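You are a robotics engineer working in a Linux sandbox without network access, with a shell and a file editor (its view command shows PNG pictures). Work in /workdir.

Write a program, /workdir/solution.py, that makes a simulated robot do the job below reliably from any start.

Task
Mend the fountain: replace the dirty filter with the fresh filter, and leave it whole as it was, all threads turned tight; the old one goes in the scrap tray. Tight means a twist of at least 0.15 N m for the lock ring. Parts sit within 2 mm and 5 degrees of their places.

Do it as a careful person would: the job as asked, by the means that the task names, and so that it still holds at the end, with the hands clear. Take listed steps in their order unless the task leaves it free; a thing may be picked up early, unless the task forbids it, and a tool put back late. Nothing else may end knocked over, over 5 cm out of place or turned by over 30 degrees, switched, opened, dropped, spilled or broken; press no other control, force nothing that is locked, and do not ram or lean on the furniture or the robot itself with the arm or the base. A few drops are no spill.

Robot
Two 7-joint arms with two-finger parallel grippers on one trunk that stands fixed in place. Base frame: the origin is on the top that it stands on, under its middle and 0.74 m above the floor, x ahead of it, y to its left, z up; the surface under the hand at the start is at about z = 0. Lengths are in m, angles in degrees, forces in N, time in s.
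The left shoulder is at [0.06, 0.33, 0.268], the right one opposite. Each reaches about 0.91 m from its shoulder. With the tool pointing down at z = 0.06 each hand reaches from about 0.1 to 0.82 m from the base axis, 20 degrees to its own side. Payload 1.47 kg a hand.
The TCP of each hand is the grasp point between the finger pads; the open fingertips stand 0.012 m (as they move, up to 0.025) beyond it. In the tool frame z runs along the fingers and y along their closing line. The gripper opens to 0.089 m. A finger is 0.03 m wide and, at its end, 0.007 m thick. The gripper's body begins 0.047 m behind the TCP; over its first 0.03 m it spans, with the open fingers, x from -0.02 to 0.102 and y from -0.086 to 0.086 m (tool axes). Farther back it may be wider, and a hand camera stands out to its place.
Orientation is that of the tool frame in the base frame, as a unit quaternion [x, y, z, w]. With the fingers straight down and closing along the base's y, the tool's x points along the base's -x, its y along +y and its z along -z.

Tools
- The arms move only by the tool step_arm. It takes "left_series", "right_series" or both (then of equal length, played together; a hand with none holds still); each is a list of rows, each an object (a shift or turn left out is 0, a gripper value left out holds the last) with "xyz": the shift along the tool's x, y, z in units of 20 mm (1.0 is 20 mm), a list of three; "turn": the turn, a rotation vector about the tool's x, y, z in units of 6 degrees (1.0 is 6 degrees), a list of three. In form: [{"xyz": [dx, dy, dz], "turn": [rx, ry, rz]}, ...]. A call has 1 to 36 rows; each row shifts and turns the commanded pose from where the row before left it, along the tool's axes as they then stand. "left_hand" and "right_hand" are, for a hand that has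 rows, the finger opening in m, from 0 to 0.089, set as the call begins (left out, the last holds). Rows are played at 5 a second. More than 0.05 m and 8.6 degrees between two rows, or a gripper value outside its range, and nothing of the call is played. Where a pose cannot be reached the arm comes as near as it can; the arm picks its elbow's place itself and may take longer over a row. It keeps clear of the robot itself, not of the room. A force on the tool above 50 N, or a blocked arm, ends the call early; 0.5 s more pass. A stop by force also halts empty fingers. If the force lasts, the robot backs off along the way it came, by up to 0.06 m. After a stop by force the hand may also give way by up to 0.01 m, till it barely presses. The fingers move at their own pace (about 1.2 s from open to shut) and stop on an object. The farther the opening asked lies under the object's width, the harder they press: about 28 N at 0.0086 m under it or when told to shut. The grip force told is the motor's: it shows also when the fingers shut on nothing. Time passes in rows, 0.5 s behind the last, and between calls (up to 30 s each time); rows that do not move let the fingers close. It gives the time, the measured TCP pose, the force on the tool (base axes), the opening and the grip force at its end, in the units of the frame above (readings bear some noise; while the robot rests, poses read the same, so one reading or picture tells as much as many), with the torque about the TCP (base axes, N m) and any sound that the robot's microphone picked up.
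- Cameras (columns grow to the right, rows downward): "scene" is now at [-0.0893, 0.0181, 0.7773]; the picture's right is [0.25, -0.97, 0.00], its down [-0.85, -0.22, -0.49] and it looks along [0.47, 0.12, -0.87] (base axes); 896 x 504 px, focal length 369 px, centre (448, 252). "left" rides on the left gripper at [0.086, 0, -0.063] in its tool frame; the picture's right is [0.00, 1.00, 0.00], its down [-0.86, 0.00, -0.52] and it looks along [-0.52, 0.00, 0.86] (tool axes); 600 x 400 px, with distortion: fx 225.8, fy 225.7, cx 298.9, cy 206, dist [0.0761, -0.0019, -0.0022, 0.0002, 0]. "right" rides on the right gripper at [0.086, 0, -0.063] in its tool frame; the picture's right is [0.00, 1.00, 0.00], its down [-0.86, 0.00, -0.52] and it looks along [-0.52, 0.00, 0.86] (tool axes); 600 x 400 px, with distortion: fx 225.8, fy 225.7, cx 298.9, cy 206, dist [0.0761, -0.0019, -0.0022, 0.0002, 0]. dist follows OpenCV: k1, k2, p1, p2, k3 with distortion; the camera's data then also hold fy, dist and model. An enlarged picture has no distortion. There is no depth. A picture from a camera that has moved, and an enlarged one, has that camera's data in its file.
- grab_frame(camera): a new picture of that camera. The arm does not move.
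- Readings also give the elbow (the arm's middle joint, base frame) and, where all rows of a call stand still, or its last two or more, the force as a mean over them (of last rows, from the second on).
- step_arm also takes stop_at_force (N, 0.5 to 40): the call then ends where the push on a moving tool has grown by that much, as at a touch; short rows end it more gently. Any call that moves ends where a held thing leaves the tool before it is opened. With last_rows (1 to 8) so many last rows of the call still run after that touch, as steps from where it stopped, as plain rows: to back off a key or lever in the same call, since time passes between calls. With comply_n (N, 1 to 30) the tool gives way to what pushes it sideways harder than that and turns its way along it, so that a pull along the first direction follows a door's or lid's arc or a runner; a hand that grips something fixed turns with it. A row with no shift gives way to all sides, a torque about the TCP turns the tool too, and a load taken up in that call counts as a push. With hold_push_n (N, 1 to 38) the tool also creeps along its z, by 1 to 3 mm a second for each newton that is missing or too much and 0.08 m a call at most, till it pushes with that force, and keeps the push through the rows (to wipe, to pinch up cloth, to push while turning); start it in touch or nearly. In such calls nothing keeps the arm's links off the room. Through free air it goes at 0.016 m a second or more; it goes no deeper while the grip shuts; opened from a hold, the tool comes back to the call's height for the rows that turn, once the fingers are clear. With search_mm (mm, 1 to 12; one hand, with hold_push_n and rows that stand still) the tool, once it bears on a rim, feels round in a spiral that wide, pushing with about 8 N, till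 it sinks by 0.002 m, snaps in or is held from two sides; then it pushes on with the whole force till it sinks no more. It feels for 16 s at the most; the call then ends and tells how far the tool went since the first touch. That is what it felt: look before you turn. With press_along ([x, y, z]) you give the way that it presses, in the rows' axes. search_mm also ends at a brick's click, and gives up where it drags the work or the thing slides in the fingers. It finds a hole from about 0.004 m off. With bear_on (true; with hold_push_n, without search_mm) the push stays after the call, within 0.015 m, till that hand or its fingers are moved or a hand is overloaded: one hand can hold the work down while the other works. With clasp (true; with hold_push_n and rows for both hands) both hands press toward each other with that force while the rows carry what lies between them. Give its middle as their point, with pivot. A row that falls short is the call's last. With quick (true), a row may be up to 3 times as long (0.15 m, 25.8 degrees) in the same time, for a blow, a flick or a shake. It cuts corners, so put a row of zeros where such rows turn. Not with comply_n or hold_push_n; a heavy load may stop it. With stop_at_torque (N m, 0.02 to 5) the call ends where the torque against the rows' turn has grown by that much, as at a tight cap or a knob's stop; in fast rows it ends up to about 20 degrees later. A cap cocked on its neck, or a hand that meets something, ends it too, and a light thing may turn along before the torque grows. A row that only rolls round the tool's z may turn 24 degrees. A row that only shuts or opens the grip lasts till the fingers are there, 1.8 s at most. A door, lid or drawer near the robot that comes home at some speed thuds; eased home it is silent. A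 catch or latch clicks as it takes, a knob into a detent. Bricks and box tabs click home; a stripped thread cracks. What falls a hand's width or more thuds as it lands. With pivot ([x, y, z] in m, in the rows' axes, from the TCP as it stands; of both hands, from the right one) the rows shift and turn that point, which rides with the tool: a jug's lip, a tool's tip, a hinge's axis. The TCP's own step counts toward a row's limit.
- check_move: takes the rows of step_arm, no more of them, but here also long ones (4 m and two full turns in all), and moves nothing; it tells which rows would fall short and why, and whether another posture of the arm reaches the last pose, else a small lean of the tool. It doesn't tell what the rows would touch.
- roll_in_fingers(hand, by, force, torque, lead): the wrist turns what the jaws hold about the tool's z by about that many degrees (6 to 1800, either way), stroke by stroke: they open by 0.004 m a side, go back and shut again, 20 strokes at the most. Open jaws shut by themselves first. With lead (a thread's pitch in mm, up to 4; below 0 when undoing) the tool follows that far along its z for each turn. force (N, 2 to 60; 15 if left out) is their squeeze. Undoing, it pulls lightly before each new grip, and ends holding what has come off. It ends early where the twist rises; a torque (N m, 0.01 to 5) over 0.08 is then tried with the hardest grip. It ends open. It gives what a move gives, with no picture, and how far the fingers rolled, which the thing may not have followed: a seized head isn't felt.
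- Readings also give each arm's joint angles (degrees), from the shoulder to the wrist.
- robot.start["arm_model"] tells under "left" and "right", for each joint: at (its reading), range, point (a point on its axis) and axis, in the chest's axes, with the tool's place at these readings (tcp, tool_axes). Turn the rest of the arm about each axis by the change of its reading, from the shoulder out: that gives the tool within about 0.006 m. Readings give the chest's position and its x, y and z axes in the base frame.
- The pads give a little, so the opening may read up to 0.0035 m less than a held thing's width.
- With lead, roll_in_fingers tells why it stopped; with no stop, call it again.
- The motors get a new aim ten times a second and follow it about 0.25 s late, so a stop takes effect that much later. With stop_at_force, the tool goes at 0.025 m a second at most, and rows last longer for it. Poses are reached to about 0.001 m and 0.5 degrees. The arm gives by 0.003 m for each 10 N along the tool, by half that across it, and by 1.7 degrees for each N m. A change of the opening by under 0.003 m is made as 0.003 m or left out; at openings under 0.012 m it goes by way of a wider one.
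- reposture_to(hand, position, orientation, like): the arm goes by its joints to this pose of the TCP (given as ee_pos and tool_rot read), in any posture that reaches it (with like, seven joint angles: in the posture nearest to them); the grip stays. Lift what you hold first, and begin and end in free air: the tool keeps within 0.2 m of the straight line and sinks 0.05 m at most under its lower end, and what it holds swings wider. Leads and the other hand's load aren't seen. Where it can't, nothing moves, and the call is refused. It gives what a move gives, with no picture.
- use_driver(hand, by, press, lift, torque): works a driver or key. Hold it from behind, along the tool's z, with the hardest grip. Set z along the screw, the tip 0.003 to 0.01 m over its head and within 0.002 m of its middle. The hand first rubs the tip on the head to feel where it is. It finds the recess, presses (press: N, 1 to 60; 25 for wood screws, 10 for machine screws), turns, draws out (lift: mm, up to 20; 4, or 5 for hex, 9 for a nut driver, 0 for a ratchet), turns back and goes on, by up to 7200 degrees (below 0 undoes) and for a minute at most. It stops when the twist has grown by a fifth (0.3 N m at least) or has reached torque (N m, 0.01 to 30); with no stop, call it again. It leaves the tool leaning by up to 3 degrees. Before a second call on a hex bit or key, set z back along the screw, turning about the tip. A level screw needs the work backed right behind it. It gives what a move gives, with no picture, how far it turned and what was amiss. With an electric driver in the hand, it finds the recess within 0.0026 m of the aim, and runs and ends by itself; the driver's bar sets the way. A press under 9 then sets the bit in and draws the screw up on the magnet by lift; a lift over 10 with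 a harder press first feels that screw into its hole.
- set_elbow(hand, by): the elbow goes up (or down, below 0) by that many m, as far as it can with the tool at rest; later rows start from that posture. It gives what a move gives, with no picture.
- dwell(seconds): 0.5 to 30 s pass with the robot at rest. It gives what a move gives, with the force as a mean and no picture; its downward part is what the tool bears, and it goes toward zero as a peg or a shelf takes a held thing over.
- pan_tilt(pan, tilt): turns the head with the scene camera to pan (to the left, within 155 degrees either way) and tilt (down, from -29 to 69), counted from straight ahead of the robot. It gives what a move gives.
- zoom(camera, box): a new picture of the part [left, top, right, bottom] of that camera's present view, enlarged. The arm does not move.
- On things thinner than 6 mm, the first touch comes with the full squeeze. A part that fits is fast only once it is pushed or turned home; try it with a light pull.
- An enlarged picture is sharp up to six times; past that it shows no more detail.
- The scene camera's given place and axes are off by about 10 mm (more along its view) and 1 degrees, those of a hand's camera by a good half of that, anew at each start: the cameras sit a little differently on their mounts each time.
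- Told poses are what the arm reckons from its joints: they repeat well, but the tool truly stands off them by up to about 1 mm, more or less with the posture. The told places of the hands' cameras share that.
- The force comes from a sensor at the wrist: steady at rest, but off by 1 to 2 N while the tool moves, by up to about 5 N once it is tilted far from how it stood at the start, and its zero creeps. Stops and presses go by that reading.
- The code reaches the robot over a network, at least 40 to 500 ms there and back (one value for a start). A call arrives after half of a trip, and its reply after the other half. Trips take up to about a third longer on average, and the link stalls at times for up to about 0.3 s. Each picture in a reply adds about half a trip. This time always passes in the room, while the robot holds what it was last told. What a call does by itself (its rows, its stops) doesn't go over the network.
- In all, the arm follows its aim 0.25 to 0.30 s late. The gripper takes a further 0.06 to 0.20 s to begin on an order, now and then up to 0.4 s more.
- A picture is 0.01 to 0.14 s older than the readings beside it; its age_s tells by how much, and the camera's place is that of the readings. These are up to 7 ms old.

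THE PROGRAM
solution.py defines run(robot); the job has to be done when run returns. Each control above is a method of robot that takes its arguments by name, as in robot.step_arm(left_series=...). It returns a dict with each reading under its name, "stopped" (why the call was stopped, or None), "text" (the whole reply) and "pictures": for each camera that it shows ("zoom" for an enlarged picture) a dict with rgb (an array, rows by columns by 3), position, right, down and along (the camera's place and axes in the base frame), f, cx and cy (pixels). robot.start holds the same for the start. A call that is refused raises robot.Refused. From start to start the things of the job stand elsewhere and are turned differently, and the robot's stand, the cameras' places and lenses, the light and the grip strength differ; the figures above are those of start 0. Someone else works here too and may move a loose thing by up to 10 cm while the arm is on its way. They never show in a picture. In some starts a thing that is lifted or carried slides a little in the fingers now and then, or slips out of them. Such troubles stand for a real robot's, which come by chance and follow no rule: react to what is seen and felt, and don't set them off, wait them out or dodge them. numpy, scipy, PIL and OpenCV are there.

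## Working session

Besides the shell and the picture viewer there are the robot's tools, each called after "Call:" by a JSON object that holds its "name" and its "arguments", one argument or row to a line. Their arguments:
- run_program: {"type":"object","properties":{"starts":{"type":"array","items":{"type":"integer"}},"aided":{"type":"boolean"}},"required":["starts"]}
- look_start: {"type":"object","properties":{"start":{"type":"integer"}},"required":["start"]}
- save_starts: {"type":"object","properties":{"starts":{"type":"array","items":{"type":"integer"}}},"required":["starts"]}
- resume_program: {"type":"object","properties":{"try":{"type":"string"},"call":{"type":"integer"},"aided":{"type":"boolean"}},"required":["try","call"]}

Start 0 reads:
time: 0.0
left_ee_pos: [0.3642, 0.2854, 0.4266]
left_tool_rot: [-0.001, 1.0, 0.001, 0.0]
left_contact_force: [0.0, 0.0, -0.1]
left_ft_torque: [0.0, 0.0, 0.0]
left_width: 0.0887
left_grip_force: 0.0
left_joint angles: [68.5, -40.6, -34.1, 109.8, -22.2, 104.4, -144.5]
left_elbow: [0.0299, 0.4881, 0.5191]
right_ee_pos: [0.387, -0.0581, 0.3502]
right_tool_rot: [0.0, 1.0, 0.0, 0.0]
right_contact_force: [-0.1, -0.1, 0.0]
right_ft_torque: [0.01, -0.01, 0.0]
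right_width: 0.0887
right_grip_force: 0.0
right_joint angles: [36.4, -10.2, 3.0, 107.9, 0.5, 82.4, -140.7]
right_elbow: [0.0579, -0.3281, 0.5659]
chest position: [0.0, 0.0, 0.268]
chest axes: [[1.0, 0.0, 0.0], [0.0, 1.0, 0.0], [0.0, 0.0, 1.0]]
head pan, tilt: [14.4, 60.9]
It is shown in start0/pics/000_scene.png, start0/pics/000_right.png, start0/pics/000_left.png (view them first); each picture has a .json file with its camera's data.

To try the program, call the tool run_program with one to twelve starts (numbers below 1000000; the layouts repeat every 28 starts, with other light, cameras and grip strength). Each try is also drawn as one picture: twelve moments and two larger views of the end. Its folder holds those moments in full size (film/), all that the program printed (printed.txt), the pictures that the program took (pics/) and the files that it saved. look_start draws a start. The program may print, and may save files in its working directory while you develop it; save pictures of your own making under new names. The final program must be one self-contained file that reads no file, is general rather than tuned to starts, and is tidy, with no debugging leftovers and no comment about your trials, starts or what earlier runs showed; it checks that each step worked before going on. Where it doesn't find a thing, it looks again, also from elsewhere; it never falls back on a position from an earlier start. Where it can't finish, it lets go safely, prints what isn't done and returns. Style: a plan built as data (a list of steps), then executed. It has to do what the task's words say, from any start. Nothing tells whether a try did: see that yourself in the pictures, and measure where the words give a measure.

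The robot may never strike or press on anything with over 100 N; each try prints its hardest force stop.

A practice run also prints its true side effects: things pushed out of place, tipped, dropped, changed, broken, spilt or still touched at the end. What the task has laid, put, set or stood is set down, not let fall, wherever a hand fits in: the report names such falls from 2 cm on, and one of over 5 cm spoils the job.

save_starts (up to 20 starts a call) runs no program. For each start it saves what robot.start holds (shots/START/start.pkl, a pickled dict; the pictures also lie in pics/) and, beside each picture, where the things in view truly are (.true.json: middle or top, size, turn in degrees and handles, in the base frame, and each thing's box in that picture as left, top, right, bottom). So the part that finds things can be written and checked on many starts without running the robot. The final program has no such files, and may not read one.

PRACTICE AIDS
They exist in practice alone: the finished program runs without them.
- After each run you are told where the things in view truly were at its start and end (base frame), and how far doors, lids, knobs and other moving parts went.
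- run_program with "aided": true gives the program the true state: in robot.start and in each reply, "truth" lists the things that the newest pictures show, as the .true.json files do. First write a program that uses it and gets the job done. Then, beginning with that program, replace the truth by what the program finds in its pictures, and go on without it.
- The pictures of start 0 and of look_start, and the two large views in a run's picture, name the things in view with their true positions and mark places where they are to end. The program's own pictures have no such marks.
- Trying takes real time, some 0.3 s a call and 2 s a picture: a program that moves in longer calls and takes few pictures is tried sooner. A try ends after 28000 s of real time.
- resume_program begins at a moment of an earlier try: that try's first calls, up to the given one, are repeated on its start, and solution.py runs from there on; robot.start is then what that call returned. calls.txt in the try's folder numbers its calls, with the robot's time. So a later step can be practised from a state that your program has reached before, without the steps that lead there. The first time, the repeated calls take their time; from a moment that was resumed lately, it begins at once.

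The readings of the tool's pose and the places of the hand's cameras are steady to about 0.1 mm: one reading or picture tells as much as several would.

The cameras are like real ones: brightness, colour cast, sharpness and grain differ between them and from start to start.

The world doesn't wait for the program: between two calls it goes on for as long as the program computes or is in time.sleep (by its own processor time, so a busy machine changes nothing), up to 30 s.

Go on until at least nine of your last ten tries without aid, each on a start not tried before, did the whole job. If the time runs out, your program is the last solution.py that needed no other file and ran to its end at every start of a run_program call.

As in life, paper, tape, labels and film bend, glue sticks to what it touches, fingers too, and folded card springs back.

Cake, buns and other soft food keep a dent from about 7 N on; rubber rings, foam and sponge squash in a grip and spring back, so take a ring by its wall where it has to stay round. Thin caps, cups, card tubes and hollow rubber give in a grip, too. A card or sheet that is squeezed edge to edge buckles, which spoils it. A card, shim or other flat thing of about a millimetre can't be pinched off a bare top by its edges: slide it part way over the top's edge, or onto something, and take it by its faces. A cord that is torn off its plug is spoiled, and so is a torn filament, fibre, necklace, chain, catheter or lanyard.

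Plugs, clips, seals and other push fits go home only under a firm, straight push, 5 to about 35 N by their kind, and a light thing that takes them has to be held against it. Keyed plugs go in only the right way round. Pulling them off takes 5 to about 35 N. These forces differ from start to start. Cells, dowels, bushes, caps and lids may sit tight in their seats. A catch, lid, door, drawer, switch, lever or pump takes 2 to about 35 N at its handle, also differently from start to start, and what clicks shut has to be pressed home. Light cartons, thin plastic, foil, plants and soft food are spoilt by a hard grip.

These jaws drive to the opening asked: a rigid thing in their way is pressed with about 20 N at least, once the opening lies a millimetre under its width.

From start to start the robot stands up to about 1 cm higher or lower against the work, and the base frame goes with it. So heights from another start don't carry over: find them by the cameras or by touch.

```bash
cd /workdir; ls -laR . | head -50; cat start0/pics/*.json; nproc; free -g; python3 -V
```

```text
.:
total 16
drwxr-xr-x  4 agent agent 4096 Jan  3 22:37 .
drwxr-xr-x 22 root  root  4096 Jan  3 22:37 ..
drwxr-xr-x  2 agent agent 4096 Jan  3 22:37 pics
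drwxr-xr-x  3 agent agent 4096 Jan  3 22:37 start0

./pics:
total 8
drwxr-xr-x 2 agent agent 4096 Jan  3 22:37 .
drwxr-xr-x 4 agent agent 4096 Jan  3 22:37 ..

./start0:
total 12
drwxr-xr-x 3 agent agent 4096 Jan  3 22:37 .
drwxr-xr-x 4 agent agent 4096 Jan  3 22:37 ..
drwxr-xr-x 2 agent agent 4096 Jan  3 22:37 pics

./start0/pics:
total 1412
drwxr-xr-x 2 agent agent   4096 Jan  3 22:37 .
drwxr-xr-x 3 agent agent   4096 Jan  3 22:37 ..
-rw-r--r-- 1 agent agent    270 Jan  1  1970 000_left.json
-rw-r--r-- 1 agent agent 357164 Jan  1  1970 000_left.png
-rw-r--r-- 1 agent agent    274 Jan  1  1970 000_right.json
-rw-r--r-- 1 agent agent 348692 Jan  1  1970 000_right.png
-rw-r--r-- 1 agent agent    199 Jan  1  1970 000_scene.json
-rw-r--r-- 1 agent agent 710248 Jan  1  1970 000_scene.png
{"position": [0.2772, 0.2848, 0.4886], "right": [0.0003, 1.0, 0.0002], "down": [0.856, -0.0003, 0.5171], "along": [0.5171, -0.0, -0.856], "f": 225.8, "cx": 298.9, "cy": 206.0, "fy": 225.7, "dist": [0.0761, -0.0019, -0.0022, 0.0002, 0], "model": "radial", "age_s": 0.022}{"position": [0.3018, -0.0591, 0.413], "right": [0.0006, 1.0, -0.0014], "down": [0.8562, 0.0001, 0.5167], "along": [0.5167, -0.0015, -0.8562], "f": 225.8, "cx": 298.9, "cy": 206.0, "fy": 225.7, "dist": [0.0761, -0.0019, -0.0022, 0.0002, 0], "model": "radial", "age_s": 0.04}{"position": [-0.0893, 0.0181, 0.7773], "right": [0.2482, -0.9687, 0.0], "down": [-0.8466, -0.2169, -0.4861], "along": [0.4709, 0.1206, -0.8739], "f": 369.2, "cx": 448.0, "cy": 252.0, "age_s": 0.031}2
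               total        used        free      shared  buff/cache   available
Mem:               3           0           3           0           0           3
Swap:              0           0           0
Python 3.13.15
```

View /workdir/start0/pics/000_scene.png

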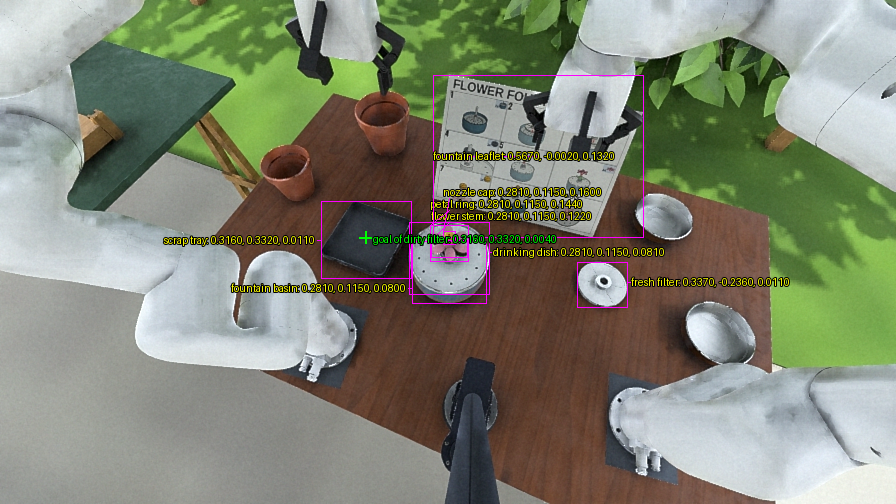

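View /workdir/start0/pics/000_right.png

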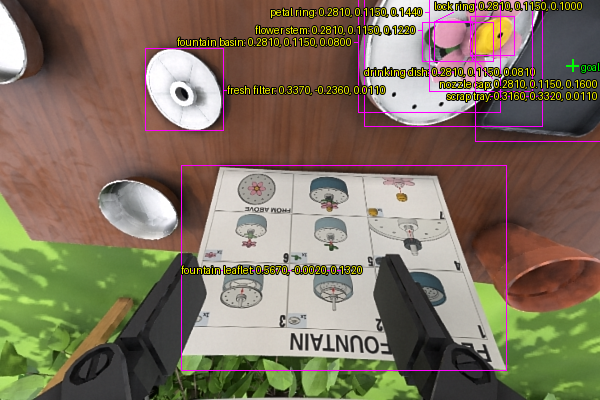

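View /workdir/start0/pics/000_left.png

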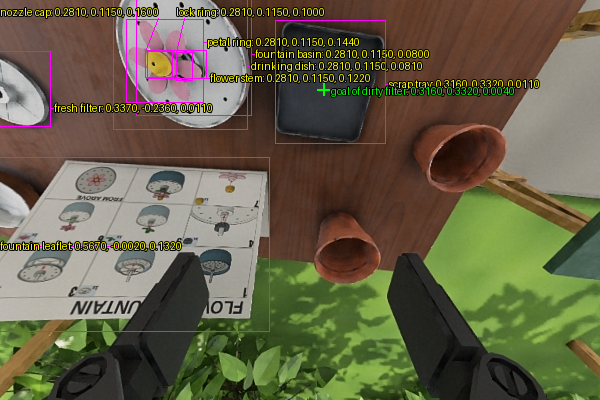

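Call:
{"name": "save_starts", "arguments": {
  "starts": [0,1,2,3,4,5,6,7,8,9,10,11,12,13]
}}

```text
shots/0: start.pkl, pics/000_scene.true.json, pics/000_right.true.json, pics/000_left.true.json
shots/1: start.pkl, pics/000_scene.true.json, pics/000_right.true.json, pics/000_left.true.json
shots/2: start.pkl, pics/000_scene.true.json, pics/000_right.true.json, pics/000_left.true.json
shots/3: start.pkl, pics/000_scene.true.json, pics/000_right.true.json, pics/000_left.true.json
shots/4: start.pkl, pics/000_scene.true.json, pics/000_right.true.json, pics/000_left.true.json
shots/5: start.pkl, pics/000_scene.true.json, pics/000_right.true.json, pics/000_left.true.json
shots/6: start.pkl, pics/000_scene.true.json, pics/000_right.true.json, pics/000_left.true.json
shots/7: start.pkl, pics/000_scene.true.json, pics/000_right.true.json, pics/000_left.true.json
shots/8: start.pkl, pics/000_scene.true.json, pics/000_right.true.json, pics/000_left.true.json
shots/9: start.pkl, pics/000_scene.true.json, pics/000_right.true.json, pics/000_left.true.json
shots/10: start.pkl, pics/000_scene.true.json, pics/000_right.true.json, pics/000_left.true.json
shots/11: start.pkl, pics/000_scene.true.json, pics/000_right.true.json, pics/000_left.true.json
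shots/12: start.pkl, pics/000_scene.true.json, pics/000_right.true.json, pics/000_left.true.json
shots/13: start.pkl, pics/000_scene.true.json, pics/000_right.true.json, pics/000_left.true.json
```

```bash
cd /workdir; ls -R shots | head -30; cat shots/0/pics/*scene.true.json; python3 -c "
import pickle
d=pickle.load(open('shots/0/start.pkl','rb'))
for k,v in d.items():
    if k!='pictures': print(k,':',v)
print({k:{a:b for a,b in v.items() if a!='rgb'} for k,v in d['pictures'].items()})
"
```

```text
shots:
0
1
10
11
12
13
2
3
4
5
6
7
8
9

shots/0:
pics
start.pkl

shots/0/pics:
000_left.json
000_left.png
000_left.true.json
000_right.json
000_right.png
000_right.true.json
000_scene.json
000_scene.png
000_scene.true.json
{"time_s": 0.0, "things": [{"name": "fountain basin", "centre": [0.281, 0.115, 0.08], "size": [0.173, 0.173, 0.16], "yaw": -102.0, "tilt": 0, "foot_top_z": [0.0, 0.16], "box": [412, 241, 486, 303]}, {"name": "drinking dish", "centre": [0.281, 0.115, 0.081], "size": [0.176, 0.176, 0.023], "yaw": -102.0, "tilt": 0, "foot_top_z": [0.07, 0.093], "box": [409, 222, 489, 294]}, {"name": "fresh filter", "centre": [0.337, -0.236, 0.011], "size": [0.11, 0.107, 0.022], "yaw": -87.0, "tilt": 0, "foot_top_z": [0.0, 0.022], "box": [577, 262, 627, 307]}, {"name": "flower stem", "centre": [0.281, 0.115, 0.122], "size": [0.084, 0.021, 0.03], "yaw": -102.0, "tilt": 0, "foot_top_z": [0.107, 0.137], "box": [431, 240, 467, 257]}, {"name": "petal ring", "centre": [0.281, 0.115, 0.144], "size": [0.086, 0.076, 0.014], "yaw": -102.0, "tilt": 0, "foot_top_z": [0.137, 0.151], "box": [430, 225, 468, 261]}, {"name": "lock ring", "centre": [0.281, 0.115, 0.1], "size": [0.034, 0.034, 0.014], "yaw": -102.0, "tilt": 0, "foot_top_z": [0.093, 0.107]}, {"name": "nozzle cap", "centre": [0.281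, 0.115, 0.16], "size": [0.024, 0.024, 0.016], "yaw": -102.0, "tilt": 0, "foot_top_z": [0.152, 0.168], "box": [443, 231, 455, 244]}, {"name": "scrap", "top": [0.316, 0.332, 0.004], "size": [0.164, 0.164], "yaw": -97.0}, {"name": "fountain leaflet", "centre": [0.567, -0.002, 0.132], "size": [0.42, 0.193, 0.265], "yaw": -92.0, "tilt": 0, "foot_top_z": [0.0, 0.265], "box": [433, 75, 643, 237]}, {"name": "scrap tray", "centre": [0.316, 0.332, 0.011], "size": [0.17, 0.17, 0.022], "yaw": -97.0, "tilt": 0, "foot_top_z": [0.0, 0.022], "box": [321, 201, 411, 278]}]}stopped : None
text : time: 0.0
left_ee_pos: [0.3642, 0.2854, 0.4266]
left_tool_rot: [-0.001, 1.0, 0.001, 0.0]
left_contact_force: [0.0, 0.0, -0.1]
left_ft_torque: [0.0, 0.0, 0.0]
left_width: 0.0887
left_grip_force: 0.0
left_joint angles: [68.5, -40.6, -34.1, 109.8, -22.2, 104.4, -144.5]
left_elbow: [0.0299, 0.4881, 0.5191]
right_ee_pos: [0.387, -0.0581, 0.3502]
right_tool_rot: [0.0, 1.0, 0.0, 0.0]
right_contact_force: [-0.1, -0.1, 0.0]
right_ft_torque: [0.01, -0.01, 0.0]
right_width: 0.0887
right_grip_force: 0.0
right_joint angles: [36.4, -10.2, 3.0, 107.9, 0.5, 82.4, -140.7]
right_elbow: [0.0579, -0.3281, 0.5659]
chest position: [0.0, 0.0, 0.268]
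chest axes: [[1.0, 0.0, 0.0], [0.0, 1.0, 0.0], [0.0, 0.0, 1.0]]
head pan, tilt: [14.4, 60.9]
time : 0.0
left_ee_pos : [0.3642, 0.2854, 0.4266]
left_tool_rot : [-0.001, 1.0, 0.001, 0.0]
left_contact_force : [0.0, 0.0, -0.1]
left_ft_torque : [0.0, 0.0, 0.0]
left_width : 0.0887
left_grip_force : 0.0
left_joint angles : [68.5, -40.6, -34.1, 109.8, -22.2, 104.4, -144.5]
left_elbow : [0.0299, 0.4881, 0.5191]
right_ee_pos : [0.387, -0.0581, 0.3502]
right_tool_rot : [0.0, 1.0, 0.0, 0.0]
right_contact_force : [-0.1, -0.1, 0.0]
right_ft_torque : [0.01, -0.01, 0.0]
right_width : 0.0887
right_grip_force : 0.0
right_joint angles : [36.4, -10.2, 3.0, 107.9, 0.5, 82.4, -140.7]
right_elbow : [0.0579, -0.3281, 0.5659]
chest position : [0.0, 0.0, 0.268]
chest axes : [[1.0, 0.0, 0.0], [0.0, 1.0, 0.0], [0.0, 0.0, 1.0]]
head pan, tilt : [14.4, 60.9]
arm_model : {'left': {'at': [68.49, -40.62, -34.11, 109.85, -22.23, 104.44, -144.48], 'range': [[-175.0, 175.0], [-116.0, 118.0], [-175.0, 175.0], [-3.0, 181.0], [-175.0, 175.0], [-95.0, 178.0], [-175.0, 175.0]], 'point': [[0.06, 0.33, 0.0], [0.06, 0.33, 0.0], [-0.0099, 0.5075, 0.2224], [0.0295, 0.4876, 0.2507], [0.302, 0.3292, 0.4056], [0.302, 0.3292, 0.4056], [0.364, 0.2852, 0.3086]], 'axis': [[0.0, 0.0, -1.0], [0.9304, 0.3666, 0.0], [0.2387, -0.6057, -0.759], [0.6142, 0.6996, -0.3651], [-0.7885, 0.5622, -0.2493], [0.5803, 0.8144, 0.0013], [-0.0007, -0.0011, 1.0]], 'slides': [False, False, False, False, False, False, False], 'tcp': [0.3641, 0.2854, 0.1588], 'tool_axes': [[-1.0, -0.0009, -0.0007], [-0.0009, 1.0, 0.0011], [0.0007, 0.0011, -1.0]]}, 'right': {'at': [36.42, -10.25, 2.97, 107.86, 0.52, 82.37, -140.75], 'range': [[-175.0, 175.0], [-116.0, 118.0], [-175.0, 175.0], [-3.0, 181.0], [-175.0, 175.0], [-95.0, 178.0], [-175.0, 175.0]], 'point':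 [[0.06, -0.33, 0.0], [0.06, -0.33, 0.0], [0.018, -0.361, 0.2884], [0.0579, -0.3281, 0.2977], [0.3283, -0.1062, 0.329], [0.3283, -0.1062, 0.329], [0.3871, -0.0581, 0.232]], 'axis': [[0.0, 0.0, 1.0], [-0.5937, 0.8047, 0.0], [-0.1432, -0.1056, 0.984], [-0.6339, 0.7733, -0.0092], [0.7673, 0.6274, -0.1327], [-0.633, 0.7741, -0.0003], [0.0002, -0.0002, -1.0]], 'slides': [False, False, False, False, False, False, False], 'tcp': [0.3871, -0.0581, 0.0822], 'tool_axes': [[-1.0, -0.0004, -0.0002], [-0.0004, 1.0, -0.0002], [0.0002, -0.0002, -1.0]]}}
{'scene': {'position': array([-0.0893,  0.0181,  0.7773]), 'right': array([ 0.2482, -0.9687,  0.    ]), 'down': array([-0.8466, -0.2169, -0.4861]), 'along': array([ 0.4709,  0.1206, -0.8739]), 'f': 369.2, 'cx': 448.0, 'cy': 252.0, 'age_s': 0.031}, 'right': {'position': array([ 0.3018, -0.0591,  0.413 ]), 'right': array([ 6.0e-04,  1.0e+00, -1.4e-03]), 'down': array([8.562e-01, 1.000e-04, 5.167e-01]), 'along': array([ 0.5167, -0.0015, -0.8562]), 'f': 225.8, 'cx': 298.9, 'cy': 206.0, 'fy': 225.7, 'dist': array([ 0.0761, -0.0019, -0.0022,  0.0002,  0.    ]), 'model': 'radial', 'age_s': 0.04}, 'left': {'position': array([0.2772, 0.2848, 0.4886]), 'right': array([3.e-04, 1.e+00, 2.e-04]), 'down': array([ 8.560e-01, -3.000e-04,  5.171e-01]), 'along': array([ 0.5171, -0.    , -0.856 ]), 'f': 225.8, 'cx': 298.9, 'cy': 206.0, 'fy': 225.7, 'dist': array([ 0.0761, -0.0019, -0.0022,  0.0002,  0.    ]), 'model': 'radial', 'age_s': 0.022}}
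```

Call:
{"name": "save_starts", "arguments": {
  "starts": [14,15,16,17,18,19,20,21,22,23,24,25,26,27]
}}

```text
shots/14: start.pkl, pics/000_scene.true.json, pics/000_right.true.json, pics/000_left.true.json
shots/15: start.pkl, pics/000_scene.true.json, pics/000_right.true.json, pics/000_left.true.json
shots/16: start.pkl, pics/000_scene.true.json, pics/000_right.true.json, pics/000_left.true.json
shots/17: start.pkl, pics/000_scene.true.json, pics/000_right.true.json, pics/000_left.true.json
shots/18: start.pkl, pics/000_scene.true.json, pics/000_right.true.json, pics/000_left.true.json
shots/19: start.pkl, pics/000_scene.true.json, pics/000_right.true.json, pics/000_left.true.json
shots/20: start.pkl, pics/000_scene.true.json, pics/000_right.true.json, pics/000_left.true.json
shots/21: start.pkl, pics/000_scene.true.json, pics/000_right.true.json, pics/000_left.true.json
shots/22: start.pkl, pics/000_scene.true.json, pics/000_right.true.json, pics/000_left.true.json
shots/23: start.pkl, pics/000_scene.true.json, pics/000_right.true.json, pics/000_left.true.json
shots/24: start.pkl, pics/000_scene.true.json, pics/000_right.true.json, pics/000_left.true.json
shots/25: start.pkl, pics/000_scene.true.json, pics/000_right.true.json, pics/000_left.true.json
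shots/26: start.pkl, pics/000_scene.true.json, pics/000_right.true.json, pics/000_left.true.json
shots/27: start.pkl, pics/000_scene.true.json, pics/000_right.true.json, pics/000_left.true.json
```

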